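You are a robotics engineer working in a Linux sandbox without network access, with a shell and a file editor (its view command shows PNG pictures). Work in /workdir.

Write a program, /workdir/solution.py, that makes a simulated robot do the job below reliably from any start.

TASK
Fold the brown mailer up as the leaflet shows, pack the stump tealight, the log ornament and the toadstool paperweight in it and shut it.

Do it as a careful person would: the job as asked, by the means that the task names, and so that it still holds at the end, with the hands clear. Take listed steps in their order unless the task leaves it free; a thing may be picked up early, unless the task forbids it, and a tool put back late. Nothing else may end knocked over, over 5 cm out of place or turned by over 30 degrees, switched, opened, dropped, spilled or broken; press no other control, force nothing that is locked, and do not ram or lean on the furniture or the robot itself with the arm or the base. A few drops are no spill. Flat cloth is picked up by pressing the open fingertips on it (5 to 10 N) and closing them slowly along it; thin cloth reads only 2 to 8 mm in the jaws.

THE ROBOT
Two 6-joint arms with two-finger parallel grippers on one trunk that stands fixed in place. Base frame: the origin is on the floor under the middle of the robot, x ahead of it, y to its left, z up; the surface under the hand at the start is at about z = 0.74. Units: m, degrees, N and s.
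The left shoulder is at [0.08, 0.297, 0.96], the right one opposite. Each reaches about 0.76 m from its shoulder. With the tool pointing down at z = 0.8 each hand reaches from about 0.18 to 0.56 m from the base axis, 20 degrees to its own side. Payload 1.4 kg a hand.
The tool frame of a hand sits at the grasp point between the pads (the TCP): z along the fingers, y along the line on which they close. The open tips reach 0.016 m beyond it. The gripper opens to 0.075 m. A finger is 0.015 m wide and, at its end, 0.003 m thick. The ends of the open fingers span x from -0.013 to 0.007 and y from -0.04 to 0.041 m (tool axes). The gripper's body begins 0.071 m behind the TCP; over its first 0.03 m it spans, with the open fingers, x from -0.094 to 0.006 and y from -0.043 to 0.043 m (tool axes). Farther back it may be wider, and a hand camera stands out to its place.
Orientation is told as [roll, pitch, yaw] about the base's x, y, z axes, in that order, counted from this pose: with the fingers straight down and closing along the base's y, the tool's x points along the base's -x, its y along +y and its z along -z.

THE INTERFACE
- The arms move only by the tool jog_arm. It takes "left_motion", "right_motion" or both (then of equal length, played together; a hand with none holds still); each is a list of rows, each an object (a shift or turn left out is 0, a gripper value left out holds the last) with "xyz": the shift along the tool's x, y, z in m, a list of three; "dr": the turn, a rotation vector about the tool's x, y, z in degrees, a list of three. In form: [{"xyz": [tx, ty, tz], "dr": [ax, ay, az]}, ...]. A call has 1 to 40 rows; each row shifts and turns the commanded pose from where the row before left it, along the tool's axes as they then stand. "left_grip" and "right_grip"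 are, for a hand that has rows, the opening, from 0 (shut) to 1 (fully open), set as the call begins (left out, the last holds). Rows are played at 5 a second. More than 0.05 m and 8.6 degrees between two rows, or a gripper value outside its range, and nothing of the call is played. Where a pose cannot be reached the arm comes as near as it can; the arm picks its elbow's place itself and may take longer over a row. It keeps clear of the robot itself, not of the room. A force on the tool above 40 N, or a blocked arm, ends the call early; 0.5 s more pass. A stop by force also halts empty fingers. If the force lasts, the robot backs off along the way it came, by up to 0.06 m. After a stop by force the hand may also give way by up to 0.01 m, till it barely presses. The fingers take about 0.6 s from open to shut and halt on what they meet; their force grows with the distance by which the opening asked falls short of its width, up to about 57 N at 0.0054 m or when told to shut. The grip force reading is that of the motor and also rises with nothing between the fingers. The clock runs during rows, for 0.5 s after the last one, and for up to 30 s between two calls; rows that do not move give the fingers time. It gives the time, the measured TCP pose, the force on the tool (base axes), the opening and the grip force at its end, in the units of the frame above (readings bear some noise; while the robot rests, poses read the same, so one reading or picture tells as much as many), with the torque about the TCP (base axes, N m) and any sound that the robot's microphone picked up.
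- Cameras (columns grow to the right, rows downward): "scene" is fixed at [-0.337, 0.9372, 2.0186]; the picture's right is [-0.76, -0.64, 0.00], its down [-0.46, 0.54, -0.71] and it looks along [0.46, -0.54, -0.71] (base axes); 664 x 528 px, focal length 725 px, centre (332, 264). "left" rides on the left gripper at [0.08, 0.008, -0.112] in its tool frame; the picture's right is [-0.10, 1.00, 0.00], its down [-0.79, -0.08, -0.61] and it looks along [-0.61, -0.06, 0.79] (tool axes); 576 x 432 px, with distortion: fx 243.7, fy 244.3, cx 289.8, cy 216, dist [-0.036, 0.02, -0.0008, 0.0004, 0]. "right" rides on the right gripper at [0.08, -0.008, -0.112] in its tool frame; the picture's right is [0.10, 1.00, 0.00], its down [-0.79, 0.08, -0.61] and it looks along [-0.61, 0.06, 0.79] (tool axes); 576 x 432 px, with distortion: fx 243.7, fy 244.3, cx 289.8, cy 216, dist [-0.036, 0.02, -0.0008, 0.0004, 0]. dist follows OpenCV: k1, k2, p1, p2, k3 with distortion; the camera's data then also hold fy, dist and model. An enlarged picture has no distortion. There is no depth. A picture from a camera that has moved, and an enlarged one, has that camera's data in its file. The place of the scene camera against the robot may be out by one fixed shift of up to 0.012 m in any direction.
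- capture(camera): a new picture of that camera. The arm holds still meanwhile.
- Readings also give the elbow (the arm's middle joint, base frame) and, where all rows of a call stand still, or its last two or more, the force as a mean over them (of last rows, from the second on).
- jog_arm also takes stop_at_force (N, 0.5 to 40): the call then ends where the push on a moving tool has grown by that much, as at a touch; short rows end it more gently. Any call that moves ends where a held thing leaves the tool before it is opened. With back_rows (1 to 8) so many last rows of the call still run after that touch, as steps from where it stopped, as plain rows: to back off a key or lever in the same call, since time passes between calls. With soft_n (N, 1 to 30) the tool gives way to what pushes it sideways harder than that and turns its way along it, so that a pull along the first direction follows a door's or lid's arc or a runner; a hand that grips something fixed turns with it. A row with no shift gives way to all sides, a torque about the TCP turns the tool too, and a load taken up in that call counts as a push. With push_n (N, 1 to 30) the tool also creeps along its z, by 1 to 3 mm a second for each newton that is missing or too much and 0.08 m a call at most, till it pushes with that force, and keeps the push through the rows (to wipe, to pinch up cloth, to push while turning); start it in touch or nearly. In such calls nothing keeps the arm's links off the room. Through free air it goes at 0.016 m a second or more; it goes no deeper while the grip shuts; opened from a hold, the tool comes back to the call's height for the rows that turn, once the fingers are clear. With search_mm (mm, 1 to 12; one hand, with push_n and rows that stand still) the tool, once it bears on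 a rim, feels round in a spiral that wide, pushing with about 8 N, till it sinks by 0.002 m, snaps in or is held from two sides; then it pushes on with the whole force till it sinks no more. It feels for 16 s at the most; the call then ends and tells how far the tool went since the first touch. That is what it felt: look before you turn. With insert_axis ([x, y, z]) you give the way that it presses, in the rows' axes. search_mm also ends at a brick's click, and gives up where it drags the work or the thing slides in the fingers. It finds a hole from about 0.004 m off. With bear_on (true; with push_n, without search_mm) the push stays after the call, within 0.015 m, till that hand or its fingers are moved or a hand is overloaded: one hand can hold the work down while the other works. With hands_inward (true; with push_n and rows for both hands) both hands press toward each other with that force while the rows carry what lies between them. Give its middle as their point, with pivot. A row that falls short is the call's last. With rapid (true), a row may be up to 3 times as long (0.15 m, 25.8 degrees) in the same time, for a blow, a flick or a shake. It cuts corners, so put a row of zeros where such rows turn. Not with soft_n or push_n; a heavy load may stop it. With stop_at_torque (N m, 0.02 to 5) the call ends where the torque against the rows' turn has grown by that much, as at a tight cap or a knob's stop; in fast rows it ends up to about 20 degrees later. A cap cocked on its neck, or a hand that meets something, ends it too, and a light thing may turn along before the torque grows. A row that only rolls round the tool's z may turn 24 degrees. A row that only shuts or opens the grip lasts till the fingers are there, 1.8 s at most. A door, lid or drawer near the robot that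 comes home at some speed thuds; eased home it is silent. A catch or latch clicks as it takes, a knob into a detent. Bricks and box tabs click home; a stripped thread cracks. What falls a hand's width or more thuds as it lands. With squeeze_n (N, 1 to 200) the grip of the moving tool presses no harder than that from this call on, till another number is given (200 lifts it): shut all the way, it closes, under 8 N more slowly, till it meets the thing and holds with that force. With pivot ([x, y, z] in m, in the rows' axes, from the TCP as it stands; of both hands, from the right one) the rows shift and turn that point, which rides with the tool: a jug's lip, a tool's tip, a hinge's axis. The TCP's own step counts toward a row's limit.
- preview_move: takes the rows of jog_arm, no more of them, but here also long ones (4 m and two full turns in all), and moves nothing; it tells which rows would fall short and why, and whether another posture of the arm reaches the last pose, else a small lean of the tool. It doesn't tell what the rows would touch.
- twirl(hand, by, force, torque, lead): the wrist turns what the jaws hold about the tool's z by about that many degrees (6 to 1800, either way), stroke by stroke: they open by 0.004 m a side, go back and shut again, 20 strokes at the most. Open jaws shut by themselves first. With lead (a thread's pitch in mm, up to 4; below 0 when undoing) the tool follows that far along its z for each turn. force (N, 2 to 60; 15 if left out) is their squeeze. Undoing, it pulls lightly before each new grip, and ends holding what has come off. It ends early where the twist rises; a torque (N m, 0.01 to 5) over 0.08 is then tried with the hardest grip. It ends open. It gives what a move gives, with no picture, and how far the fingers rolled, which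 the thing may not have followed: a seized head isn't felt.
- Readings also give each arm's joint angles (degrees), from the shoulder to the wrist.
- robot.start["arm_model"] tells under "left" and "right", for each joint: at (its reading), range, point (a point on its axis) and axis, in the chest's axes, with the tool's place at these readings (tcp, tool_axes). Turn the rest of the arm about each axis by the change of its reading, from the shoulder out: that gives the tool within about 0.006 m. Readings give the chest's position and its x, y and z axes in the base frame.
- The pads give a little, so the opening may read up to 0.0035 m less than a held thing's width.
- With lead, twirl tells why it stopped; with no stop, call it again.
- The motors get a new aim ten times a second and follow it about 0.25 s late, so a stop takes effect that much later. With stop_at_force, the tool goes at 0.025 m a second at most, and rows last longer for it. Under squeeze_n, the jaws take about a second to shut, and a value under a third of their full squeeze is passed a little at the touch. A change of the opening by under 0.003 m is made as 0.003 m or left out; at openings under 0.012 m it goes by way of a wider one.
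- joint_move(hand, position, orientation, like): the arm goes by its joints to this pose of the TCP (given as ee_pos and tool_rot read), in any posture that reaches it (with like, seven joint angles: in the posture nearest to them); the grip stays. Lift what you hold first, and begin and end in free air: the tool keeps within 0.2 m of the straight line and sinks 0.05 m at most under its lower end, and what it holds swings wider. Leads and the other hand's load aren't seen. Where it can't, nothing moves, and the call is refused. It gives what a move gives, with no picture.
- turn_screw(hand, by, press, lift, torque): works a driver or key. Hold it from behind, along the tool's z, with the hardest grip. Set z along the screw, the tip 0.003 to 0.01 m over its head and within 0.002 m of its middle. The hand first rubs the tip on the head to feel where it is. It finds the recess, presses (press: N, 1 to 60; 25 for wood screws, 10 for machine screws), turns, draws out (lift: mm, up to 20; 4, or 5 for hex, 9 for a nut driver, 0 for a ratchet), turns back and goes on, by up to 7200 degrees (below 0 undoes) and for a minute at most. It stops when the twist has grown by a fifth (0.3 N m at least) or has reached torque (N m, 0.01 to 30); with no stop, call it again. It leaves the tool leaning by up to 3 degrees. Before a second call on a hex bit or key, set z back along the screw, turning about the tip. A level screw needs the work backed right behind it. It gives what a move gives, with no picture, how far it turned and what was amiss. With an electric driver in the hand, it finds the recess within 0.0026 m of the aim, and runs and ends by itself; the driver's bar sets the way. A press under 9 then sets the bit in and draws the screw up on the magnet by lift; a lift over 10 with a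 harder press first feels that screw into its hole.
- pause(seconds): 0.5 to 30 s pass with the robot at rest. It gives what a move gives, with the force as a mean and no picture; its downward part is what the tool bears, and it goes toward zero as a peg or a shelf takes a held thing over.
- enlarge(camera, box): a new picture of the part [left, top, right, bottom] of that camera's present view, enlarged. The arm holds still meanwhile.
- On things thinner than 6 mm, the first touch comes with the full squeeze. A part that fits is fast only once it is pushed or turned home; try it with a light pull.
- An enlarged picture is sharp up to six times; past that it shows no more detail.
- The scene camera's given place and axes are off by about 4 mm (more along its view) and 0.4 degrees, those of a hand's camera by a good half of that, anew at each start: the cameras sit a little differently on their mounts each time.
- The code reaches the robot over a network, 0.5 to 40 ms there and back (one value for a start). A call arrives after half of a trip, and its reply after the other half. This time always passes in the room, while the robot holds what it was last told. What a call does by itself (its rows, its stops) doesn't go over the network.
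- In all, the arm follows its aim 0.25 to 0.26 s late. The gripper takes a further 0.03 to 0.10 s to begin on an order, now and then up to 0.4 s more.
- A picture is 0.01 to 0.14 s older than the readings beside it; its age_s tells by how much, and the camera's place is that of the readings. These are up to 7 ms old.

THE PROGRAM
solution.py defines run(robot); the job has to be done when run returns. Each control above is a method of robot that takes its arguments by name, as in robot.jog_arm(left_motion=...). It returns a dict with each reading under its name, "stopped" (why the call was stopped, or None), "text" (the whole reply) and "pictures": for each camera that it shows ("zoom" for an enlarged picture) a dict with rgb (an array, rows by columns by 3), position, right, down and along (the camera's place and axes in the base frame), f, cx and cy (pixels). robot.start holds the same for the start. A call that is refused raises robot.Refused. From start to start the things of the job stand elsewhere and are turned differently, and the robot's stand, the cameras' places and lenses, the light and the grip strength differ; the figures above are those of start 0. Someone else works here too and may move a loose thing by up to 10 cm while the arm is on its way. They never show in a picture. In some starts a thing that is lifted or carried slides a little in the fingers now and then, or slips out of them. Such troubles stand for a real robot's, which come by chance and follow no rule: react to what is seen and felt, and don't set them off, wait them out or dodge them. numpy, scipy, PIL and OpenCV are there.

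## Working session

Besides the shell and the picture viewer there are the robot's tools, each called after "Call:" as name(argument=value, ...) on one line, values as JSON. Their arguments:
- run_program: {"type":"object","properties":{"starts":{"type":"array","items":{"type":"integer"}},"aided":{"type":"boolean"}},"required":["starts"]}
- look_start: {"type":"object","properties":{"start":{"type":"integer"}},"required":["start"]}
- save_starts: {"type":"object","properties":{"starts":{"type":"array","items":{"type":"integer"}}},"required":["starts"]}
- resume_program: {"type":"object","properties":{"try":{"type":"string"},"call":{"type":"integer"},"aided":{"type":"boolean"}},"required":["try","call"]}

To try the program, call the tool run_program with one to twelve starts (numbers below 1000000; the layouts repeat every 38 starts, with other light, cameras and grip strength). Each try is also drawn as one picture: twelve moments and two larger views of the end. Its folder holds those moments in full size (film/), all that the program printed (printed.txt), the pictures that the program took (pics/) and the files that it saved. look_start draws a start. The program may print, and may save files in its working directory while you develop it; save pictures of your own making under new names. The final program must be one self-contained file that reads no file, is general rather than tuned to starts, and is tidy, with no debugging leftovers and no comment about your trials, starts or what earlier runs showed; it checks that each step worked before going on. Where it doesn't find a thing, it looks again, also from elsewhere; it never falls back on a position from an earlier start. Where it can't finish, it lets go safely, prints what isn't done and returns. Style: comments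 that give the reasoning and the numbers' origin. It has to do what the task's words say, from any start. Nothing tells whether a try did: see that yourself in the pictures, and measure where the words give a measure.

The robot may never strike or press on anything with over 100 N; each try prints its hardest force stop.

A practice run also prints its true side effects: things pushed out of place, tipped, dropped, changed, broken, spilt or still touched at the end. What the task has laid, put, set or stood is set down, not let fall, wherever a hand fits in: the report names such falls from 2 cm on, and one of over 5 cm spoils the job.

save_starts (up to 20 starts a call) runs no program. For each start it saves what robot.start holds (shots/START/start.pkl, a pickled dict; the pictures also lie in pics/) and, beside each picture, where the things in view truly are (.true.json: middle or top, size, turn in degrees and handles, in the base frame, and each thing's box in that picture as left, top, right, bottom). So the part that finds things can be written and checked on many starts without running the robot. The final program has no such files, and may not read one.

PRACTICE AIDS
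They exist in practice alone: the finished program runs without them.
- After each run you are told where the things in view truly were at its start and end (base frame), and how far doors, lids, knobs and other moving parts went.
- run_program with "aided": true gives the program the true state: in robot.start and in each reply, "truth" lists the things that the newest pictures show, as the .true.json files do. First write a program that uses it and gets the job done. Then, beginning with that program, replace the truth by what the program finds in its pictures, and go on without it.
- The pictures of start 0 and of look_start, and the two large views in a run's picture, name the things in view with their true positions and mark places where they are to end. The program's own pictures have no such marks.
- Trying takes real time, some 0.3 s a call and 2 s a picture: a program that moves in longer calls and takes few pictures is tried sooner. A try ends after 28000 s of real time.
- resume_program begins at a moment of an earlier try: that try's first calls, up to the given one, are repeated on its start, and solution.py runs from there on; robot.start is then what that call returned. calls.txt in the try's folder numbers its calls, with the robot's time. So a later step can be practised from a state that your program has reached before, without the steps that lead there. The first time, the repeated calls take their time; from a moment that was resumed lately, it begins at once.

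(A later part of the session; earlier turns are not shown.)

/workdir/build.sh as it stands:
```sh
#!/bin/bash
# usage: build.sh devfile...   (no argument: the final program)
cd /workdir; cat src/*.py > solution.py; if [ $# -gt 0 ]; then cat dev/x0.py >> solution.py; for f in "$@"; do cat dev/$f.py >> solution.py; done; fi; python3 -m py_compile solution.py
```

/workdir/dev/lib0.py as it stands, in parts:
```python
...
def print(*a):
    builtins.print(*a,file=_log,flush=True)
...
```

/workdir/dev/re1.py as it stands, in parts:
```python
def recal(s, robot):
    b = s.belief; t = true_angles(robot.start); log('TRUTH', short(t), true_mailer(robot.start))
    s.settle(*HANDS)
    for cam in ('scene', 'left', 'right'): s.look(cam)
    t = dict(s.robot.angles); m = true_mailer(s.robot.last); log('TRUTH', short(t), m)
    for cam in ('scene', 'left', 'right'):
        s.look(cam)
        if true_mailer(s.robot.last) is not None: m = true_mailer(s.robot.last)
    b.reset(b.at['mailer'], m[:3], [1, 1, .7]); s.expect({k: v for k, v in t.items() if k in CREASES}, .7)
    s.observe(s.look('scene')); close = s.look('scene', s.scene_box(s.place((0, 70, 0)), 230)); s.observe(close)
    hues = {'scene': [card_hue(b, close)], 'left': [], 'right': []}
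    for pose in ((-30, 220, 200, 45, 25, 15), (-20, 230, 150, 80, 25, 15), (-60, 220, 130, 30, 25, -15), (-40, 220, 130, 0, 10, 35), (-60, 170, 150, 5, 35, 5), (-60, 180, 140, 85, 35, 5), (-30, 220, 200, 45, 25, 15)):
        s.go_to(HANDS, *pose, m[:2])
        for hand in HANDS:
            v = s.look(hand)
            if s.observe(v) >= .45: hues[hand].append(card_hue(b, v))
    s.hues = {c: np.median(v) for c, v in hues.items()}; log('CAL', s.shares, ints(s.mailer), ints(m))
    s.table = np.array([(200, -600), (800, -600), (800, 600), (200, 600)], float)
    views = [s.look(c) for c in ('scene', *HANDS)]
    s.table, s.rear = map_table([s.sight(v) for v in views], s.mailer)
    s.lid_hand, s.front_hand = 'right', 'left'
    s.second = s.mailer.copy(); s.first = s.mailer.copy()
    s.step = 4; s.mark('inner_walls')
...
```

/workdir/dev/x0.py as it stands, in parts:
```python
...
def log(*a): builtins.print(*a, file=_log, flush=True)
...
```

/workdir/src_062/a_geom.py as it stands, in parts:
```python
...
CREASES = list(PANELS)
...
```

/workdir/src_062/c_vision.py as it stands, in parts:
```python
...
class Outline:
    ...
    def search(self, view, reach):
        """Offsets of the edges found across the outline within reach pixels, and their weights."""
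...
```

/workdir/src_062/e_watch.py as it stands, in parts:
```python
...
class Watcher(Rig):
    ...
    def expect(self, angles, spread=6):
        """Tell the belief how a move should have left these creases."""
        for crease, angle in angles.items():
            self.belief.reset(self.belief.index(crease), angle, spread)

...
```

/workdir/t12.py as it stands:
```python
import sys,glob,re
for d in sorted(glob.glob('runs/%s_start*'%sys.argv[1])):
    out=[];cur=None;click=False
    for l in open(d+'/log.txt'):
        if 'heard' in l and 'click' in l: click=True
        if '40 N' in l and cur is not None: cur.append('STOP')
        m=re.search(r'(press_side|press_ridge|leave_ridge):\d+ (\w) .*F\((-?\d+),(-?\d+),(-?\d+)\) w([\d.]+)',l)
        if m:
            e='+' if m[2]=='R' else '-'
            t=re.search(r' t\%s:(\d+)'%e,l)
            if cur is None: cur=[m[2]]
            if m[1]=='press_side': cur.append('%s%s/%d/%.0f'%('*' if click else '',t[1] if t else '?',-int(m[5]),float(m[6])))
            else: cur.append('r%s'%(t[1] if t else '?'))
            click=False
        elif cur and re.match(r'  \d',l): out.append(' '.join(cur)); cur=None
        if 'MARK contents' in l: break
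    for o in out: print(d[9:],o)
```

```bash
cd /workdir; cat runs/064_start1005/log.txt | tail -20; ls runs/064_start1005
```

```text
TRUTH fe+:89 be+:83 o+:51 t+:40 i+:67 fe-:88 o-:40 t-:12 i-:17 [434.  -4. -91.   0.]
CRASH Traceback (most recent call last):
  File "solution.py", line 2214, in run
    if not STATE: recal(s, robot)
                  ~~~~~^^^^^^^^^^
  File "solution.py", line 2191, in recal
    for cam in ('scene', 'left', 'right'): s.look(cam)
                                           ~~~~~~^^^^^
  File "solution.py", line 2156, in look
    pickle.dump(dict(view={**{k: x for k, x in v.__dict__.items() if k not in ('warmth', 'hue')}, 'rgb': cv2.imencode('.png', v.rgb)[1]}, state=s.state(), angles=dict(s.robot.angles), things=dict(s.robot.things),
                                                                                                                                                ~~~~~~~^^
  File "solution.py", line 2130, in state
    return pickle.dumps({**{k: v for k, v in s.__dict__.items() if k not in ('robot', 'reply', 'last_fit', 'belief')}, 'call': s.robot.n, 'belief': s.belief.__dict__, 'scene0': {**s.scene0, 'rgb': s.scene0['rgb'].shape}})
                                                                                                                                                                                 ^^^^^^^^^^^^^^^^^^^^^^^^^^^^^^^^^^^^^^^^^^
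TypeError: 'NoneType' object is not a mapping

calls.txt
film
film.png
log.txt
pics
printed.txt
solution.py
states.pkl
```

```bash
cd /workdir; sed -i "s/    s.settle(\*HANDS)\$/    s.scene0 = s.robot.capture(camera='scene')['pictures']['scene']; s.settle(*HANDS)/" dev/re1.py; ./build.sh re1
```

```text
(no output)
```

Call:
resume_program(try="062_start1005", call=245, aided=true)

```text
start 1005: the program ran to its end; ended at 389 s after 35 calls; force stops 0; side effects: none; picture: runs/065_start1005/film.png
truly, at the start (base frame, m): brown mailer middle [0.407, 0.131, 0.741], turned 176.0 degrees; stump tealight middle [0.396, 0.419, 0.75], turned 46.0 degrees; brown mailer inside top [0.407, 0.127, 0.743], turned 176.0 degrees; log ornament middle [0.639, 0.258, 0.75], turned -26.0 degrees; toadstool paperweight middle [0.38, -0.246, 0.75], turned -31.0 degrees; brown mailer right lid wing middle [0.293, -0.028, 0.741], turned to 0.0 degrees (shut 90.0, open 0.0); brown mailer right back ear middle [0.288, 0.056, 0.741], turned to 0.0 degrees (shut 90.0, open 0.0); brown mailer lid middle [0.396, -0.034, 0.741], turned to -0.0 degrees (shut 90.0, open 0.0); brown mailer tuck flap middle [0.391, -0.112, 0.741], turned to -0.0 degrees (shut 90.0, open 0.0); brown mailer back wall middle [0.402, 0.047, 0.741], turned to -0.0 degrees (shut 90.0, open 0.0); brown mailer right front ear middle [0.3, 0.22, 0.741], turned to -0.0 degrees (shut 90.0, open 0.0); brown mailer right outer wall middle [0.285, 0.139, 0.741], turned to -0.0 degrees (shut 90.0, open 0.0); brown mailer right wall top middle [0.252, 0.141, 0.741], turned to -0.0 degrees (shut 90.0, open 0.0); brown mailer right inner wall middle [0.22, 0.143, 0.741], turned to -0.0 degrees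 (shut 90.0, open 0.0); brown mailer front wall middle [0.413, 0.214, 0.741], turned to 0.0 degrees (shut 90.0, open 0.0); brown mailer left lid wing middle [0.499, -0.042, 0.741], turned to 0.0 degrees (shut 90.0, open 0.0)
truly, at the end (base frame, m): brown mailer middle [0.434, -0.004, 0.741], turned -91.0 degrees; stump tealight middle [0.396, 0.419, 0.75], turned 46.0 degrees; brown mailer inside top [0.438, -0.004, 0.743], turned -91.0 degrees; log ornament middle [0.639, 0.258, 0.75], turned -26.0 degrees; toadstool paperweight middle [0.403, -0.39, 0.75], turned -31.0 degrees; brown mailer left inner wall middle [0.436, 0.15, 0.812], turned to 17.0 degrees (shut 90.0, open 0.0); brown mailer left wall top middle [0.436, 0.137, 0.782], turned to 12.5 degrees (shut 90.0, open 0.0); brown mailer right wall top middle [0.432, -0.134, 0.791], turned to 39.8 degrees (shut 90.0, open 0.0); brown mailer left lid wing middle [0.509, 0.099, 0.852], turned to 0.1 degrees (shut 90.0, open 0.0); brown mailer right lid wing middle [0.506, -0.108, 0.852], turned to 1.4 degrees (shut 90.0, open 0.0); brown mailer right inner wall middle [0.432, -0.107, 0.805], turned to 66.8 degrees (shut 90.0, open 0.0); brown mailer left outer wall middle [0.435, 0.113, 0.76], turned to 39.5 degrees (shut 90.0, open 0.0); brown mailer left front ear middle [0.401, 0.088, 0.773], turned to 88.2 degrees (shut 90.0, open 0.0); brown mailer right outer wall middle [0.432, -0.116, 0.764], turned to 50.6 degrees (shut 90.0, open 0.0); brown mailer right front ear middle [0.398, -0.094, 0.773], turned to 88.7 degrees (shut 90.0, open 0.0); brown mailer left back ear middle [0.471, 0.089, 0.773], turned to 81.5 degrees (shut 90.0, open 0.0)
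truly, parts that move: brown mailer right lid wing turns from 90 (shut) to 0 (open) degrees: 0 at the start, 0 to 1.4 on the way, 1.4 at the end; brown mailer right back ear turns from 90 (shut) to 0 (open) degrees: 0 at the start, 0 to 83 on the way, 83 at the end; brown mailer lid turns from 90 (shut) to 0 (open) degrees: -0 at the start, -0 to -0 on the way, -0 at the end; brown mailer tuck flap turns from 90 (shut) to 0 (open) degrees: -0 at the start, -0 to -0 on the way, -0 at the end; brown mailer back wall turns from 90 (shut) to 0 (open) degrees: -0 at the start, -0 to -0 on the way, -0 at the end; brown mailer right front ear turns from 90 (shut) to 0 (open) degrees: -0 at the start, -0 to 88.7 on the way, 88.7 at the end; brown mailer right outer wall turns from 90 (shut) to 0 (open) degrees: -0 at the start, -0 to 50.6 on the way, 50.6 at the end; brown mailer right wall top turns from 90 (shut) to 0 (open) degrees: -0 at the start, -0 to 39.8 on the way, 39.8 at the end
  return _methods._mean(a, axis=axis, dtype=dtype,
  ret = ret.dtype.type(ret / rcount)
CRASH
```

```bash
cd /workdir; cut -c1-230 runs/065_start1005/log.txt | grep -v go_to | head -90
```

```text
TRUTH fe+:89 be+:83 o+:51 t+:40 i+:67 fe-:88 o-:40 t-:12 i-:17 [434.  -4. -91.   0.]
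TRUTH fe+:89 be+:83 o+:51 t+:40 i+:67 fe-:88 o-:40 t-:12 i-:17 [434.  -4. -91.   0.]
CAL  0.30 0.29 0.29 0.26 0.33 0.22 0.26 0.17 0.26 0.22 0.25 0.29 0.30 0.23 0.30 0.25 (434,-4,-91) (434,-4,-91,0)
CRASH Traceback (most recent call last):
  File "solution.py", line 2214, in run
    if not STATE: recal(s, robot)
                  ~~~~~^^^^^^^^^^
  File "solution.py", line 2207, in recal
    s.table, s.rear = map_table([s.sight(v) for v in views], s.mailer)
                                 ~~~~~~~^^^
  File "solution.py", line 1009, in sight
    return Sight(self.belief, view, self.hues[view.name], self.table)
  File "solution.py", line 654, in __init__
    self.valid &= self.mask([table]) > 0
                  ~~~~~~~~~^^^^^^^^^
  File "solution.py", line 663, in mask
    corners = (16 * self.pixels(outline)).clip(-1e6, 1e6).astype(np.int32)
                    ~~~~~~~~~~~^^^^^^^^^
  File "solution.py", line 658, in pixels
    return self.view.pixels((points - self.eye) @ self.axes)
                             ~~~~~~~^~~~~~~~~~
ValueError: operands could not be broadcast together with shapes (4,2) (3,) 
```

```bash
cd /workdir; python3 - <<'E'
s=open('dev/re1.py').read()
s=s.replace("s.expect({k: v for k, v in t.items() if k in CREASES}, .7)","s.expect({'back': 79.5, 'front': 84, 'back ear-': 81.5}, 2); s.expect({k: v for k, v in t.items() if k in CREASES}, .7)")
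s=s.replace("np.array([(200, -600), (800, -600), (800, 600), (200, 600)], float)","None")
open('dev/re1.py','w').write(s)
E
./build.sh re1
```

```text
(no output)
```

Call:
resume_program(try="062_start1005", call=245, aided=true)

```text
start 1005: the program ran to its end; ended at 691 s after 216 calls; force stops 0; side effects: none; picture: runs/066_start1005/film.png
truly, at the start (base frame, m): brown mailer middle [0.407, 0.131, 0.741], turned 176.0 degrees; stump tealight middle [0.396, 0.419, 0.75], turned 46.0 degrees; brown mailer inside top [0.407, 0.127, 0.743], turned 176.0 degrees; log ornament middle [0.639, 0.258, 0.75], turned -26.0 degrees; toadstool paperweight middle [0.38, -0.246, 0.75], turned -31.0 degrees; brown mailer right lid wing middle [0.293, -0.028, 0.741], turned to 0.0 degrees (shut 90.0, open 0.0); brown mailer right back ear middle [0.288, 0.056, 0.741], turned to 0.0 degrees (shut 90.0, open 0.0); brown mailer lid middle [0.396, -0.034, 0.741], turned to -0.0 degrees (shut 90.0, open 0.0); brown mailer tuck flap middle [0.391, -0.112, 0.741], turned to -0.0 degrees (shut 90.0, open 0.0); brown mailer back wall middle [0.402, 0.047, 0.741], turned to -0.0 degrees (shut 90.0, open 0.0); brown mailer right front ear middle [0.3, 0.22, 0.741], turned to -0.0 degrees (shut 90.0, open 0.0); brown mailer right outer wall middle [0.285, 0.139, 0.741], turned to -0.0 degrees (shut 90.0, open 0.0); brown mailer right wall top middle [0.252, 0.141, 0.741], turned to -0.0 degrees (shut 90.0, open 0.0); brown mailer right inner wall middle [0.22, 0.143, 0.741], turned to -0.0 degrees (shut 90.0, open 0.0); brown mailer front wall middle [0.413, 0.214, 0.741], turned to 0.0 degrees (shut 90.0, open 0.0); brown mailer left lid wing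 middle [0.499, -0.042, 0.741], turned to 0.0 degrees (shut 90.0, open 0.0)
truly, at the end (base frame, m): brown mailer middle [0.456, 0.006, 0.741], turned -88.0 degrees; stump tealight middle [0.396, 0.419, 0.75], turned 46.0 degrees; brown mailer inside top [0.46, 0.006, 0.743], turned -88.0 degrees; log ornament middle [0.639, 0.258, 0.75], turned -26.0 degrees; toadstool paperweight middle [0.403, -0.39, 0.75], turned -31.0 degrees; brown mailer left inner wall middle [0.449, 0.161, 0.81], turned to 16.6 degrees (shut 90.0, open 0.0); brown mailer left lid wing middle [0.525, 0.112, 0.852], turned to 0.0 degrees (shut 90.0, open 0.0); brown mailer right wall top middle [0.462, -0.125, 0.791], turned to 38.7 degrees (shut 90.0, open 0.0); brown mailer left wall top middle [0.45, 0.148, 0.78], turned to 12.2 degrees (shut 90.0, open 0.0); brown mailer right lid wing middle [0.534, -0.095, 0.852], turned to 1.4 degrees (shut 90.0, open 0.0); brown mailer right inner wall middle [0.461, -0.097, 0.803], turned to 73.1 degrees (shut 90.0, open 0.0); brown mailer right outer wall middle [0.461, -0.106, 0.764], turned to 50.7 degrees (shut 90.0, open 0.0); brown mailer right front ear middle [0.426, -0.086, 0.773], turned to 88.7 degrees (shut 90.0, open 0.0); brown mailer left outer wall middle [0.451, 0.122, 0.76], turned to 37.8 degrees (shut 90.0, open 0.0); brown mailer left front ear middle [0.418, 0.095, 0.773], turned to 87.9 degrees (shut 90.0, open 0.0); brown mailer left back ear middle [0.488, 0.1, 0.773], turned to 81.5 degrees (shut 90.0, open 0.0)
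truly, parts that move: brown mailer right lid wing turns from 90 (shut) to 0 (open) degrees: 0 at the start, 0 to 12.3 on the way, 1.4 at the end; brown mailer right back ear turns from 90 (shut) to 0 (open) degrees: 0 at the start, 0 to 91.9 on the way, 83 at the end; brown mailer lid turns from 90 (shut) to 0 (open) degrees: -0 at the start, -0.1 to 0.4 on the way, 0.2 at the end; brown mailer tuck flap turns from 90 (shut) to 0 (open) degrees: -0 at the start, -0.8 to -0 on the way, -0.8 at the end; brown mailer back wall turns from 90 (shut) to 0 (open) degrees: -0 at the start, -0 to 81.9 on the way, 79.6 at the end; brown mailer right front ear turns from 90 (shut) to 0 (open) degrees: -0 at the start, -0 to 90.3 on the way, 88.7 at the end; brown mailer right outer wall turns from 90 (shut) to 0 (open) degrees: -0 at the start, -0 to 90.5 on the way, 50.7 at the end; brown mailer right wall top turns from 90 (shut) to 0 (open) degrees: -0 at the start, -0 to 68 on the way, 38.7 at the end
FAILED roll the inner walls down
```

```bash
cd /workdir; cut -c1-230 runs/066_start1005/log.txt | grep -v go_to | head -70
```

```text
TRUTH fe+:89 be+:83 o+:51 t+:40 i+:67 fe-:88 o-:40 t-:12 i-:17 [434.  -4. -91.   0.]
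TRUTH fe+:89 be+:83 o+:51 t+:40 i+:67 fe-:88 o-:40 t-:12 i-:17 [434.  -4. -91.   0.]
CAL  0.51 0.50 0.29 0.49 0.63 0.58 0.48 0.53 0.57 0.61 0.50 0.65 0.58 0.57 0.47 0.59 (434,-4,-91) (434,-4,-91,0)
MARK inner_walls 35 387s
  389s stand_by:36 L (-34,219,200)>(-35,220,195) F(-1,0,0) w0.0 R (-26,221,200)>(-27,222,197) F(0,0,0) w0.0 | fe+:89 be+:83 o+:51 t+:40 i+:67 fe-:88 o-:40 t-:12 i-:17 (434,-4,-91,0)
SEE 37  0.50 0.50 0.56 card94 (434,-4,-91) moved (0,0,0)  | err 
TRY roll the inner walls down 0 39
  391s front_clamped:40 L (-59,60,95)>(-59,62,96) F(3,-1,-1) w40.0 | F:82 B:80 fe+:89 fe-:88 be-:82 o-:40 t-:12 i-:17 (434,-4,-91,0)
  392s front_clamped:41 L (-54,45,27)>(-53,44,30) F(1,0,0) w40.0 | F:82 B:80 fe+:89 i+:67 fe-:88 be-:82 o-:40 t-:12 i-:17 (434,-4,-91,0)
  395s front_clamped:42 L (-54,45,27)>(-53,44,29) F(0,0,0) w2.3 | F:90 B:77 fe+:89 i+:67 fe-:88 be-:81 o-:39 t-:12 i-:17 (435,-3,-91,0)
  397s front_clamped:43 L (-101,88,-23)>(-56,45,25) F(2,-1,-19) w2.3 | F:90 B:77 fe+:89 i+:67 fe-:88 be-:81 o-:39 t-:12 i-:17 (434,-3,-91,0)
  400s straighten_back:44 R (130,105,108)>(130,103,110) F(-1,0,1) w0.0 | F:90 B:77 be+:83 i+:67 fe-:88 be-:81 o-:39 t-:12 i-:17 (435,-3,-91,0)
  402s straighten_back:45 R (46,105,108)>(56,107,111) F(-4,-1,0) w0.0 | base:3 F:93 be+:86 w+:10 o+:50 t+:40 i+:67 fe-:88 be-:85 o-:39 t-:12 i-:17 (434,-3,-91,3)
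  404s straighten_back:46 R (20,190,135)>(21,191,131) F(-3,-1,0) w0.0 | F:90 B:80 o+:50 t+:40 i+:67 fe-:88 be-:82 o-:39 t-:12 i-:17 (434,-3,-91,0)
  405s roll_side:47 R (0,126,45)>(3,128,48) F(-1,0,-1) w43.7 | F:90 fe+:89 be+:83 o+:50 t+:40 i+:67 fe-:88 be-:82 o-:39 t-:12 (434,-3,-91,0)
  408s roll_side:48 R (-5,71,68)>(-3,80,63) F(0,-1,1) w43.7 | F:90 fe+:90 be+:90 o+:90 t+:40 i+:67 fe-:88 be-:82 o-:39 t-:12 (434,-3,-91,0)
  410s roll_side:49 R (35,47,38)>(27,67,27) F(4,-6,-3) w43.9 | F:90 B:79 fe+:90 be+:92 o+:90 t+:52 i+:88 fe-:88 be-:82 o-:39 t-:12 (436,-2,-90,0)
  412s press_side:50 R (32,95,22)>(32,85,23) F(-1,2,1) w43.7 | F:90 B:79 fe+:89 be+:89 o+:89 t+:54 i+:103 fe-:88 be-:82 o-:39 (436,-2,-90,0)
  415s press_side:51 R (32,95,22)>(34,87,23) F(2,-2,-1) w10.3 | F:90 B:80 fe+:90 be+:90 o+:90 t+:58 i+:122 fe-:88 be-:82 o-:39 (437,-1,-89,0)
  418s press_side:52 R (-46,144,-66)>(28,88,12) F(11,-7,-31) w9.4 | F:90 B:80 fe+:90 be+:90 o+:90 t+:59 i+:120 fe-:88 be-:82 o-:39 (437,-1,-89,0)
  419s press_side:53 R (-46,144,-66)>(28,88,12) F(9,-6,-28) w9.4 | F:90 B:80 fe+:90 be+:90 o+:90 t+:60 i+:120 fe-:88 be-:82 o-:39 (437,-1,-89,0)
  421s press_side:54 R (-52,149,-70)>(28,88,11) F(6,-4,-30) w10.1 | F:90 B:81 fe+:90 be+:90 o+:90 t+:60 i+:119 fe-:88 be-:82 o-:39 (437,-1,-89,0)
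  423s press_side:55 R (-59,153,-75)>(27,90,10) F(5,-2,-31) w10.8 | F:90 B:81 fe+:90 be+:90 o+:90 t+:62 i+:118 fe-:88 be-:82 o-:39 (437,-1,-89,0)
  425s press_side:56 R (-66,157,-80)>(27,91,9) F(4,-2,-32) w11.0 | F:90 B:81 fe+:90 be+:90 o+:90 t+:63 i+:117 fe-:88 be-:82 o-:39 (438,-1,-89,0)
  426s press_side:57 R (-73,162,-84)>(27,91,9) F(4,-1,-34) w11.0 | F:90 B:81 fe+:90 be+:90 o+:90 t+:64 i+:116 fe-:88 be-:82 o-:39 (438,-1,-89,0)
  428s press_side:58 R (-80,166,-88)>(27,91,8) F(3,-1,-35) w11.3 | F:90 B:82 fe+:90 be+:90 o+:90 t+:65 i+:115 fe-:88 be-:82 o-:39 (438,-1,-89,0)
  430s press_side:59 R (21,101,1)>(34,88,21) F(4,-2,-11) w11.3 | F:90 B:82 fe+:90 be+:90 o+:90 t+:65 i+:114 fe-:88 be-:82 o-:39 (438,-1,-89,0)
  431s press_side:60 R (21,101,1)>(35,86,21) F(2,0,-4) w30.1 | F:90 B:82 fe+:89 be+:89 o+:89 t+:62 i+:104 fe-:88 be-:82 o-:39 (438,-1,-89,0)
  433s press_side:61 R (-40,190,140)>(-40,188,140) F(2,-1,1) w30.1 | F:90 B:80 fe+:89 t+:38 i+:72 fe-:88 be-:82 o-:39 t-:12 i-:17 (437,-2,-90,0)
  435s front_clamped:62 L (-54,45,27)>(-52,44,29) F(3,-1,-1) w2.3 | F:90 B:80 fe+:89 t+:38 i+:72 fe-:88 be-:82 o-:39 t-:12 i-:17 (436,-2,-90,0)
  436s front_clamped:63 L (-54,45,27)>(-53,44,29) F(0,0,0) w30.1 | F:82 B:80 fe+:89 t+:38 i+:72 fe-:88 be-:82 o-:39 t-:12 i-:17 (436,-2,-90,0)
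  438s front_clamped:64 L (-50,170,140)>(-52,170,139) F(0,0,1) w30.1 | fe+:89 o+:51 t+:38 i+:72 fe-:88 be-:82 o-:39 t-:12 i-:17 (436,-2,-90,0)
  440s stand_by:65 L (-34,219,200)>(-36,218,200) F(-3,0,0) w30.1 R (-26,221,200)>(-26,221,200) F(4,1,2) w30.1 | fe+:89 be+:83 o+:51 t+:38 i+:72 fe-:88 o-:39 t-:12 i-:17 (436,-2,-90,0)
SEE 66  0.42 0.47 0.39 card97 (437,-2,-91) moved (3,2,0) o+=61/51 | err F:6 o+:10 i+:-18
TRY roll the inner walls down 1 68
  442s front_clamped:69 L (-56,60,95)>(-59,62,95) F(1,0,0) w40.3 | F:82 B:80 fe+:89 fe-:88 be-:82 o-:39 t-:12 i-:17 (436,-2,-90,0)
  444s front_clamped:70 L (-54,45,27)>(-54,44,29) F(1,-1,0) w40.3 | F:82 B:80 fe+:89 i+:72 fe-:88 be-:82 o-:39 t-:12 i-:17 (436,-2,-90,0)
  446s front_clamped:71 L (-54,45,27)>(-52,45,29) F(1,0,0) w2.3 | F:90 B:76 fe+:89 i+:71 fe-:88 be-:81 o-:39 t-:12 i-:17 (438,-1,-90,0)
  448s front_clamped:72 L (-101,88,-23)>(-56,46,24) F(1,-3,-19) w2.3 | F:90 B:76 fe+:89 i+:71 fe-:88 be-:81 o-:39 t-:12 i-:17 (438,-1,-90,0)
  451s straighten_back:73 R (130,105,108)>(132,103,109) F(1,-1,-1) w0.0 | F:90 B:76 be+:83 fe-:88 be-:81 o-:39 t-:12 i-:17 (438,-1,-90,0)
  452s straighten_back:74 R (46,105,108)>(56,107,111) F(-3,0,-1) w0.0 | base:3 F:92 be+:86 w+:11 o+:50 t+:39 i+:72 fe-:88 be-:85 o-:39 t-:12 i-:17 (438,-2,-90,3)
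  454s straighten_back:75 R (20,190,135)>(20,189,133) F(-3,-1,1) w0.0 | F:90 B:80 o+:50 t+:39 i+:72 fe-:88 be-:82 o-:39 t-:12 i-:17 (438,-2,-90,0)
  456s roll_side:76 R (0,126,45)>(0,125,50) F(1,-1,-2) w43.9 | F:90 fe+:89 be+:83 o+:50 t+:39 i+:72 fe-:88 be-:82 o-:39 t-:12 (438,-2,-90,0)
  458s roll_side:77 R (-5,71,68)>(-2,81,61) F(1,-2,1) w43.9 | F:90 fe+:90 be+:90 o+:90 t+:39 i+:72 fe-:88 be-:82 o-:39 t-:12 (438,-2,-90,0)
  461s roll_side:78 R (35,47,38)>(26,69,28) F(0,-3,0) w44.2 | F:90 B:79 fe+:90 be+:92 o+:90 t+:49 i+:90 fe-:88 be-:82 o-:39 t-:12 (440,0,-89,0)
  462s press_side:79 R (32,95,22)>(32,87,23) F(-2,3,0) w43.9 | F:90 B:79 fe+:89 be+:89 o+:89 t+:52 i+:106 fe-:88 be-:82 o-:39 t-:12 (440,-1,-89,0)
  466s press_side:80 R (32,95,22)>(33,89,22) F(1,-1,-2) w10.1 | F:90 fe+:90 be+:90 o+:90 t+:57 i+:122 fe-:88 be-:82 o-:39 t-:12 (440,0,-89,0)
  468s press_side:81 R (-47,144,-67)>(27,89,10) F(7,-6,-29) w9.7 | F:90 fe+:90 be+:90 o+:90 t+:59 i+:121 fe-:88 be-:82 o-:39 t-:12 (440,0,-89,0)
  470s press_side:82 R (-47,144,-67)>(27,89,10) F(6,-5,-28) w9.7 | F:90 fe+:90 be+:90 o+:90 t+:59 i+:120 fe-:88 be-:82 o-:39 t-:12 (440,0,-89,0)
  471s press_side:83 R (-54,148,-72)>(27,90,10) F(5,-4,-30) w9.9 | F:90 fe+:90 be+:90 o+:90 t+:59 i+:120 fe-:88 be-:82 o-:39 t-:12 (440,0,-89,0)
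  473s press_side:84 R (-61,153,-77)>(25,91,8) F(5,-4,-32) w9.9 | F:90 fe+:90 be+:90 o+:90 t+:60 i+:120 fe-:88 be-:82 o-:39 t-:12 (440,0,-89,0)
  474s press_side:85 R (-67,157,-81)>(25,91,8) F(5,-5,-34) w9.9 | F:90 fe+:90 be+:90 o+:90 t+:60 i+:120 fe-:88 be-:82 o-:39 t-:12 (441,0,-89,0)
  476s press_side:86 R (21,101,1)>(33,88,20) F(3,-2,-10) w9.7 | F:90 fe+:90 be+:90 o+:90 t+:60 i+:120 fe-:88 be-:82 o-:39 t-:12 (441,0,-89,0)
  477s press_side:87 R (21,101,1)>(33,87,20) F(1,0,-5) w29.9 | F:90 B:81 fe+:89 be+:89 o+:89 t+:62 i+:105 fe-:88 be-:82 o-:39 (441,0,-89,0)
  480s press_side:88 R (-40,190,140)>(-40,192,141) F(1,0,0) w29.7 | F:90 B:80 fe+:89 t+:38 i+:72 fe-:88 be-:82 o-:39 t-:12 i-:17 (440,0,-89,0)
  482s front_clamped:89 L (-54,45,27)>(-52,44,28) F(2,0,0) w2.3 | F:90 B:80 fe+:89 t+:38 i+:72 fe-:88 be-:82 o-:39 t-:12 i-:17 (440,-1,-89,0)
  483s front_clamped:90 L (-54,45,27)>(-53,44,27) F(-1,0,0) w30.4 | F:82 B:80 fe+:89 t+:38 i+:72 fe-:88 be-:82 o-:39 t-:12 i-:17 (440,-1,-89,0)
  484s front_clamped:91 L (-50,170,140)>(-51,170,136) F(1,0,2) w30.4 | fe+:89 o+:51 t+:38 i+:72 fe-:88 be-:82 o-:39 t-:12 i-:17 (440,-1,-89,0)
  486s stand_by:92 L (-33,220,200)>(-33,223,200) F(-1,0,0) w30.4 R (-27,220,200)>(-28,220,199) F(0,1,-1) w29.7 | fe+:89 be+:83 o+:51 t+:38 i+:72 fe-:88 o-:39 t-:12 i-:17 (440,-1,-89,0)
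SEE 93  0.43 0.48 0.41 card97 (441,-1,-90) moved (4,1,1) o+=61/51 | err F:6 fe+:-6 o+:11 i+:-20
TRY roll the inner walls down 2 95
  489s front_clamped:96 L (-55,60,95)>(-56,62,95) F(3,-2,0) w40.5 | F:82 B:80 fe+:89 fe-:88 be-:82 o-:39 t-:12 i-:17 (440,-1,-89,0)
  490s front_clamped:97 L (-54,45,27)>(-53,45,28) F(0,0,-1) w40.5 | F:82 B:80 fe+:89 i+:72 fe-:88 be-:82 o-:39 t-:12 i-:17 (440,-1,-89,0)
  493s front_clamped:98 L (-54,45,27)>(-51,44,28) F(1,0,0) w2.3 | F:90 B:77 fe+:89 i+:72 fe-:88 be-:82 o-:38 t-:12 i-:17 (443,0,-90,0)
  495s front_clamped:99 L (-101,89,-24)>(-53,46,25) F(0,-1,-18) w2.3 | F:90 B:77 fe+:89 i+:72 fe-:88 be-:82 o-:38 t-:12 i-:17 (443,0,-90,0)
  498s straighten_back:100 R (130,105,108)>(129,103,110) F(2,0,1) w0.0 | F:90 B:77 be+:83 i+:72 fe-:88 be-:82 o-:38 t-:12 i-:17 (443,0,-90,0)
  499s straighten_back:101 R (46,105,108)>(57,107,111) F(-5,0,-1) w0.0 | base:3 F:92 be+:86 w+:12 o+:50 t+:39 i+:72 fe-:88 be-:85 o-:38 t-:12 i-:17 (443,0,-90,3)
  501s straighten_back:102 R (20,190,135)>(20,190,130) F(-4,0,1) w0.0 | F:90 B:80 o+:50 t+:39 i+:72 fe-:88 be-:82 o-:38 t-:12 i-:17 (443,0,-90,0)
  503s roll_side:103 R (0,126,45)>(3,127,47) F(0,0,0) w44.2 | F:90 fe+:89 be+:83 o+:50 t+:39 i+:72 fe-:88 be-:82 o-:38 t-:12 (443,0,-90,0)
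  505s roll_side:104 R (-6,71,68)>(-3,80,62) F(0,-3,1) w44.4 | F:90 fe+:90 be+:90 o+:90 t+:38 i+:72 fe-:88 be-:82 o-:38 t-:12 (443,0,-90,0)
```

```bash
cd /workdir; cat > t18.py <<'E'
import sys,glob,re,numpy as np
for run in sys.argv[1:]:
  for d in sorted(glob.glob('runs/%s_start*'%run)):
    L=open(d+'/log.txt').read().split('\n'); out=[]; on=False; see=''; lock=''
    for l in L:
        if l.startswith('TRY fold the back'): on=True; out.append('|')
        if on and 'overbend' in l and 'MARGIN' not in l:
            m=re.search(r'>\((-?\d+),(-?\d+),(-?\d+)\) F\((-?\d+),(-?\d+),(-?\d+)\)',l); b=re.search(r' B:(\d+)',l)
            if m:
                o,z=int(m[2]),int(m[3]); a=np.degrees(np.arctan2(z-.75,o-54))
                if a>100: out.append('%s/%d/r%d/%d'%(b[1] if b else '?',round(a),np.hypot(z,o-54),np.hypot(int(m[5]),int(m[6]))))
        if on and l.startswith('SEE'):
            on=False; see=' '.join(re.findall(r'(?:B|be[+-])=-?\d+/-?[\d?]+',l)); out.append(see)
    lk=[re.search(r' B:(\d+)',l) for l in L if re.search(r'(crease_top|roll_side):\d+ R',l)]; lk=[m[1] for m in lk if m]
    print(d[5:8],d[14:],' '.join(out[:1]+out[3:]),'atlock',lk[-1:] )
E
python3 t18.py 059 061 063; sed -n 112,128p runs/062_start1005/calls.txt | tr '\n' ';'
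```

```text
059 12 | 143/149/r29/18 146/152/r28/21 148/155/r29/24 B=81/81 be+=-9/-11 be-=-10/-11 atlock ['82']
059 14 | 146/147/r56/12 149/151/r56/17 153/155/r55/18 B=83/84 be+=-24/-24 be-=-24/-24 atlock ['82']
059 17 | 146/149/r53/13 149/153/r53/16 154/158/r53/16 B=84/84 be+=-23/-26 be-=-23/-26 atlock ['83']
059 18  atlock []
059 2 | 143/144/r35/15 146/147/r33/19 148/151/r33/23 149/152/r33/23 151/154/r32/23 154/156/r33/24 B=87/86 be+=-24/-25 be-=-23/-25 atlock ['85']
059 20 | 143/146/r36/14 146/150/r36/19 147/151/r35/21 148/152/r35/23 149/155/r35/24 B=82/84 be+=-12/-16 be-=-14/-16 atlock ['85']
059 23 | 146/148/r55/13 149/152/r55/16 153/156/r55/16 B=86/83 be+=-22/-25 be-=-25/-25 atlock ['83']
059 30 | 146/147/r48/17 148/150/r47/17 150/153/r47/21 153/156/r47/19 B=84/84 be+=-22/-24 be-=-24/-24 atlock ['84']
059 32 | 146/147/r54/13 150/151/r54/18 154/154/r53/17 158/160/r53/18 B=84/86 be+=-29/-32 be-=-33/-32 atlock ['84']
059 37 | 146/148/r54/13 149/151/r55/16 154/156/r55/18 B=85/84 be+=-25/-25 be-=-22/-25 atlock ['83']
059 4 | 147/149/r53/16 151/153/r51/18 154/157/r51/18 B=82/83 be+=-25/-26 be-=-26/-26 atlock []
059 6 | 144/146/r35/16 147/150/r34/19 148/152/r34/23 149/154/r34/24 153/158/r34/25 B=86/85 be+=-20/-23 be-=-21/-23 atlock ['84']
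061 0 | 143/145/r37/15 146/147/r36/18 148/150/r34/21 148/150/r34/21 150/152/r35/22 153/156/r35/24 B=87/86 be+=-19/-23 be-=-22/-23 atlock ['84']
061 19 | 146/148/r51/14 149/151/r50/18 151/153/r51/17 154/156/r50/17 B=86/84 be+=-22/-25 be-=-23/-25 atlock ['83']
061 25 | 146/146/r53/11 149/150/r52/16 153/155/r52/18 157/157/r52/17 B=84/86 be+=-26/-31 be-=-28/-31 atlock ['85']
061 27 | 146/147/r48/17 149/149/r48/17 152/153/r47/20 156/156/r47/19 B=85/85 be+=-27/-29 be-=-27/-29 atlock ['84']
061 28 | 144/146/r45/13 148/150/r44/19 149/151/r43/18 151/154/r43/21 155/157/r43/21 B=86/86 be+=-23/-27 be-=-27/-27 atlock ['86']
061 34 | 144/143/r37/16 148/147/r37/23 150/148/r36/21 152/152/r36/23 155/155/r36/24 158/157/r36/26 B=86/88 be+=-27/-33 be-=-34/-33 atlock ['88']
061 35 | 146/147/r51/12 149/150/r51/16 151/153/r51/16 154/155/r50/19 B=86/85 be+=-23/-26 be-=-24/-26 atlock ['84']
061 36 | 146/147/r54/13 150/151/r54/18 153/155/r53/18 B=84/83 be+=-22/-23 be-=-20/-23 atlock ['83']
061 75 | 146/148/r53/12 149/151/r52/15 153/155/r53/16 B=85/84 be+=-24/-25 be-=-22/-25 atlock ['83']
061 80 | 145/145/r34/19 148/149/r34/23 149/152/r34/23 151/155/r33/24 153/157/r34/25 B=87/86 be+=-22/-24 be-=-23/-24 atlock ['86']
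061 9 | 146/149/r50/13 149/152/r50/16 152/156/r49/18 B=87/82 be+=-25/-22 be-=-20/-22 atlock ['82']
061 94 | 146/146/r49/12 148/150/r48/17 150/153/r48/18 154/156/r49/20 B=85/85 be+=-23/-26 be-=-24/-26 atlock ['83']
063 1003 | 145/148/r57/11 148/152/r56/16 152/155/r56/15 B=82/82 be+=-23/-21 be-=-22/-21 atlock ['82']
063 1005 | 146/150/r56/12 149/153/r56/15 153/158/r56/15 B=84/83 be+=-22/-23 be-=-21/-23 atlock ['82']
063 1007 | 146/148/r53/14 149/150/r53/16 152/154/r52/17 156/158/r53/17 B=82/85 be+=-29/-29 be-=-30/-29 atlock ['84']
063 1010 | 144/146/r46/13 148/150/r45/18 149/151/r44/19 151/154/r44/18 156/159/r45/21 B=83/86 be+=-27/-28 be-=-29/-28 atlock ['86']
112 125.4 s enlarge;113 125.5 s capture;114 125.5 s capture;115 131.2 s jog_arm;116 134.9 s jog_arm;117 136.4 s jog_arm;118 139.7 s jog_arm;119 140.8 s jog_arm;120 142.1 s jog_arm;121 143.3 s jog_arm;122 144.2 s jog_arm;123 147.4 s jog_arm;124 149.7 s jog_arm;125 151.2 s jog_arm;126 156.4 s jog_arm;127 156.4 s enlarge;128 156.5 s capture;
```

```bash
cd /workdir; python3 t12.py 060 | cut -c1-200; diff src_060/g_fold.py src_061/g_fold.py | head -60; python3 t12.py 061 | sed -E 's/.*\*([0-9]+).* r([0-9]+)$/\1>\2/' | tr '\n' ' '
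```

```text
start38 R 99/-1/44 69/3/11 69/24/10 STOP 70/1/16
start38 R 68/1/44 67/3/10 67/26/10 *95/21/15 95/26/15 95/3/15 93/4/29 ?/-1/29 r93 r93 r93 r93 r94 r93 r93
start38 L 98/0/44 69/3/11 69/25/10 STOP 73/1/20
start38 L 68/1/44 67/4/11 67/24/11 69/22/16 69/28/17 69/30/17 69/34/17 69/8/16 73/4/30 53/-1/30
start38 L 68/1/44 67/4/11 67/25/10 69/22/15 69/28/16 69/31/16 69/33/16 69/8/16 73/4/30 52/0/30
start38 L 67/0/44 68/4/11 68/25/10 69/22/16 69/26/16 69/30/16 69/34/16 69/10/16 73/5/30 53/0/30
start39 R 89/2/44 68/4/11 68/26/11 STOP 68/-1/21
start39 R 63/1/44 67/4/11 67/24/11 69/20/16 69/26/16 69/30/16 69/31/16 69/0/15
start39 R 62/1/44 66/3/11 66/27/10 69/20/17 69/27/17 69/30/17 69/32/17 72/5/15 70/3/30 48/-1/30
start39 R 61/0/44 65/2/11 65/23/10 *80/19/16 94/24/16 94/4/15 93/4/30 ?/-1/30 r93 r93 r93 r94 r93 r93
start39 L 98/0/44 69/3/11 69/25/10 STOP 72/0/20
start39 L 70/1/44 67/3/10 68/25/10 70/22/16 69/29/14 69/31/14 69/33/14 69/10/14 72/4/30 53/-1/30
start39 L 68/1/44 67/3/11 66/26/10 70/22/16 70/27/16 70/30/16 70/32/16 73/3/14 79/3/30 ?/0/30
start39 L *80/1/44 79/2/10 79/25/10 94/21/15 94/26/16 94/4/15 93/4/30 ?/-1/30 r93 r93 r93 r94 r93 r93
start42 R 95/0/44 69/3/10 69/22/10 69/18/16 69/26/16 69/27/16 69/30/16 70/5/13 70/3/30 ?/-1/30
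start42 R 65/1/44 66/4/10 66/23/10 69/20/16 69/26/16 69/28/16 69/31/16 69/8/15 70/4/30 51/0/30
start42 R 65/-2/44 65/2/10 65/24/10 69/20/15 69/26/16 69/28/16 69/30/15 68/6/15 70/5/30 50/-1/30
start42 R 63/-1/44 67/4/11 66/22/10 69/21/15 69/26/16 69/28/15 69/30/15 69/7/15 74/4/30 51/-1/30
start47 R 96/2/45 68/3/11 69/25/11 STOP 74/-1/21
start47 R 68/1/44 68/3/11 68/22/10 69/20/16 69/26/16 69/28/16 69/31/16 70/4/13 70/4/30 70/-1/30
start47 R 66/0/44 68/3/11 68/24/10 69/20/17 69/26/16 69/28/17 69/32/16 70/6/12 72/4/30 50/0/30
start47 R 67/0/45 67/3/11 67/23/10 69/20/16 69/26/16 69/28/16 69/31/16 70/1/15 70/4/29 70/0/30
start49 R 70/1/44 67/5/11 67/21/10 80/17/14 *86/23/15 88/4/15 87/3/30 ?/-1/30 r87 r87 r87 r87 r88 r87 r87
start49 L 99/0/44
start49 L 99/1/44 69/3/11 69/23/10 *95/19/14 95/24/14 95/6/14 95/4/30 95/0/30 r95 r95 r95 r94 r94 r94 r94
start51 R 76/0/44 69/4/11 70/26/11 *94/20/16 94/26/16 94/6/16 93/5/29 ?/-1/29 r93 r93 r93 r94 r93 r93
start51 L 95/2/43 69/3/11 69/24/11 69/19/17 69/25/17 69/27/17 69/29/17 76/2/16 78/2/30 ?/0/30
start51 L *80/1/44 80/3/13 80/22/12 94/19/17 94/25/17 94/7/17 93/5/29 93/-1/29 r93 r93 r93 r93 r94 r93 r93
start54 R 99/2/44 69/3/11 69/24/10 STOP 69/-1/15
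start54 R 68/2/44 68/3/10 68/25/10 *86/18/14 95/23/14 95/4/14 95/3/30 ?/-1/30 r94 r94 r94 r94 r94 r94 r94
start54 L 98/1/44 69/3/10 69/24/10 69/22/16 69/27/16 69/30/16 69/33/17 72/6/13 78/4/30 ?/0/30
start54 L *80/-2/44 80/1/10 80/24/10 95/19/15 95/25/15 95/6/15 95/3/30 ?/-1/30 r95 r95 r95 r94 r93 r93
start56 R 96/2/44 70/4/11 70/24/10 STOP 72/-1/18
start56 R 67/2/44 66/2/10 66/24/10 69/21/15 69/26/15 69/28/15 69/30/15 69/4/15 71/3/30 51/-2/30
start56 R 65/2/44 68/3/11 68/24/10 69/19/16 69/26/16 69/29/16 69/31/16 70/3/15 69/0/30
start56 R 65/1/43 68/4/11 68/25/10 69/20/15 69/27/16 69/29/16 69/31/16 69/6/15 69/1/30
start57 R 80/1/44 68/5/11 68/23/10 STOP 71/0/20
start57 R 62/1/44 67/2/11 67/23/10 72/23/18 72/28/18 72/29/18 72/32/17 71/10/17 69/4/30 45/0/30
start57 R 58/1/44 64/2/10 64/24/10 69/20/16 69/26/16 69/29/16 69/32/16 69/7/16 69/5/30 44/-1/30
start57 R 57/-1/44 65/3/10 64/24/10 71/22/17 71/27/17 71/29/17 71/32/17 70/10/16 69/5/30 44/-1/30
start59 R 94/1/44 69/3/11 69/27/11 STOP 72/0/21
start59 R 68/1/44 66/4/11 66/25/11 69/22/16 69/28/16 69/30/16 69/33/16 74/3/15 76/3/30 76/-2/30
start59 R 79/1/44 76/3/11 76/26/11 *94/20/16 94/27/16 94/8/15 93/5/30 ?/-1/30 r93 r93 r93 r93 r94 r93 r93
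start59 L 98/1/44 70/3/10 70/25/10 STOP 70/0/14
start59 L 69/-2/42 66/3/10 66/25/10 *95/20/15 95/26/15 95/7/15 95/5/30 ?/0/30 r95 r95 r95 r94 r94 r93 r93
start62 R 82/1/44 67/3/10 67/25/11 69/22/17 69/27/17 69/29/17 69/34/17 69/7/17 68/3/30 46/-1/30
start62 R 61/0/44 60/2/10 60/24/10 STOP 59/-1/16
start62 R 59/0/44 65/2/10 64/24/10 69/20/16 69/27/16 69/29/16 69/32/16 69/6/16 68/3/30 44/0/30
start62 R 56/2/44 65/2/10 65/23/10 79/19/14 *86/25/14 87/4/14 86/3/30 ?/-1/30 r86 r86 r86 r86 r88 r86 r86
start62 L 90/0/44 69/3/11 69/24/10 STOP 73/0/20
start62 L 66/0/44 65/2/10 65/23/10 *94/19/15 94/25/16 95/3/15 94/3/30 ?/0/30 r94 r94 r94 r94 r94 r94 r94
start71 R 98/1/42 69/3/10 69/27/10 STOP 69/0/15
start71 R 70/0/44 65/2/10 65/26/10 *80/20/15 89/25/15 90/4/15 89/3/30 ?/-1/30 r89 r89 r89 r89 r93 r92 r92
start71 L 96/0/44 69/3/10 69/23/10 STOP 70/-1/15
start71 L 67/0/44 66/4/11 66/24/10 *94/19/16 94/24/16 94/2/15 94/3/30 ?/0/30 r94 r94 r94 r93 r94 r94 r94
407,414c407,411
<         self.move({hand: [astride(62, 18)]}, step=12)
<         # The squeeze holds the inner wall up. It drops under the bar once the fingers part a little.
<         self.move({}, grip={hand: self.opening(hand) + 4.5}, rest=4)
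<         for down in (24, 28, 31):           # the robot stops at 40 N
<             self.move({hand: [astride(62, down)]}, step=8, rest=2)
<             if locked():
<                 self.expect({panel + END[hand]: 90 for panel in ('outer', 'top', 'inner', 'front ear', 'back ear')} | {'back': 88}, 2)
<                 break
---
>         self.move({hand: [astride(62, 26)]}, step=12)
>         self.move({}, grip={hand: 0}, rest=4, squeeze_n=10)     # the inner wall slides down as the grip eases
>         for down in range(28, 39, 2):       # the tabs take about 28 N, and the robot stops at 40 N
>             if not locked() and np.linalg.norm(self.force(hand)) < 35:
>                 self.move({hand: [astride(62, down)]}, step=8, rest=3)
416a414,415
>         if locked():
>             self.expect({panel + END[hand]: 90 for panel in ('outer', 'top', 'inner', 'front ear', 'back ear')} | {'back': 88}, 2)
84>93 83>93 start19 R 88/0/44 69/2/10 70/28/10 STOP *80/0/10 85>91 88>91 84>92 82>87 82>92 88>92 85>92 82>90 87>93 85>92 85>89 start36 R 88/1/44 68/3/11 68/27/10 *81/24/12 81/8/12 80/1/30 84>86 80>85 84>87 83>88 84>93 82>87 85>93 start94 R 79/0/44 70/4/12 69/27/11 *82/25/12 82/9/12 82/0/30 85>91 
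```

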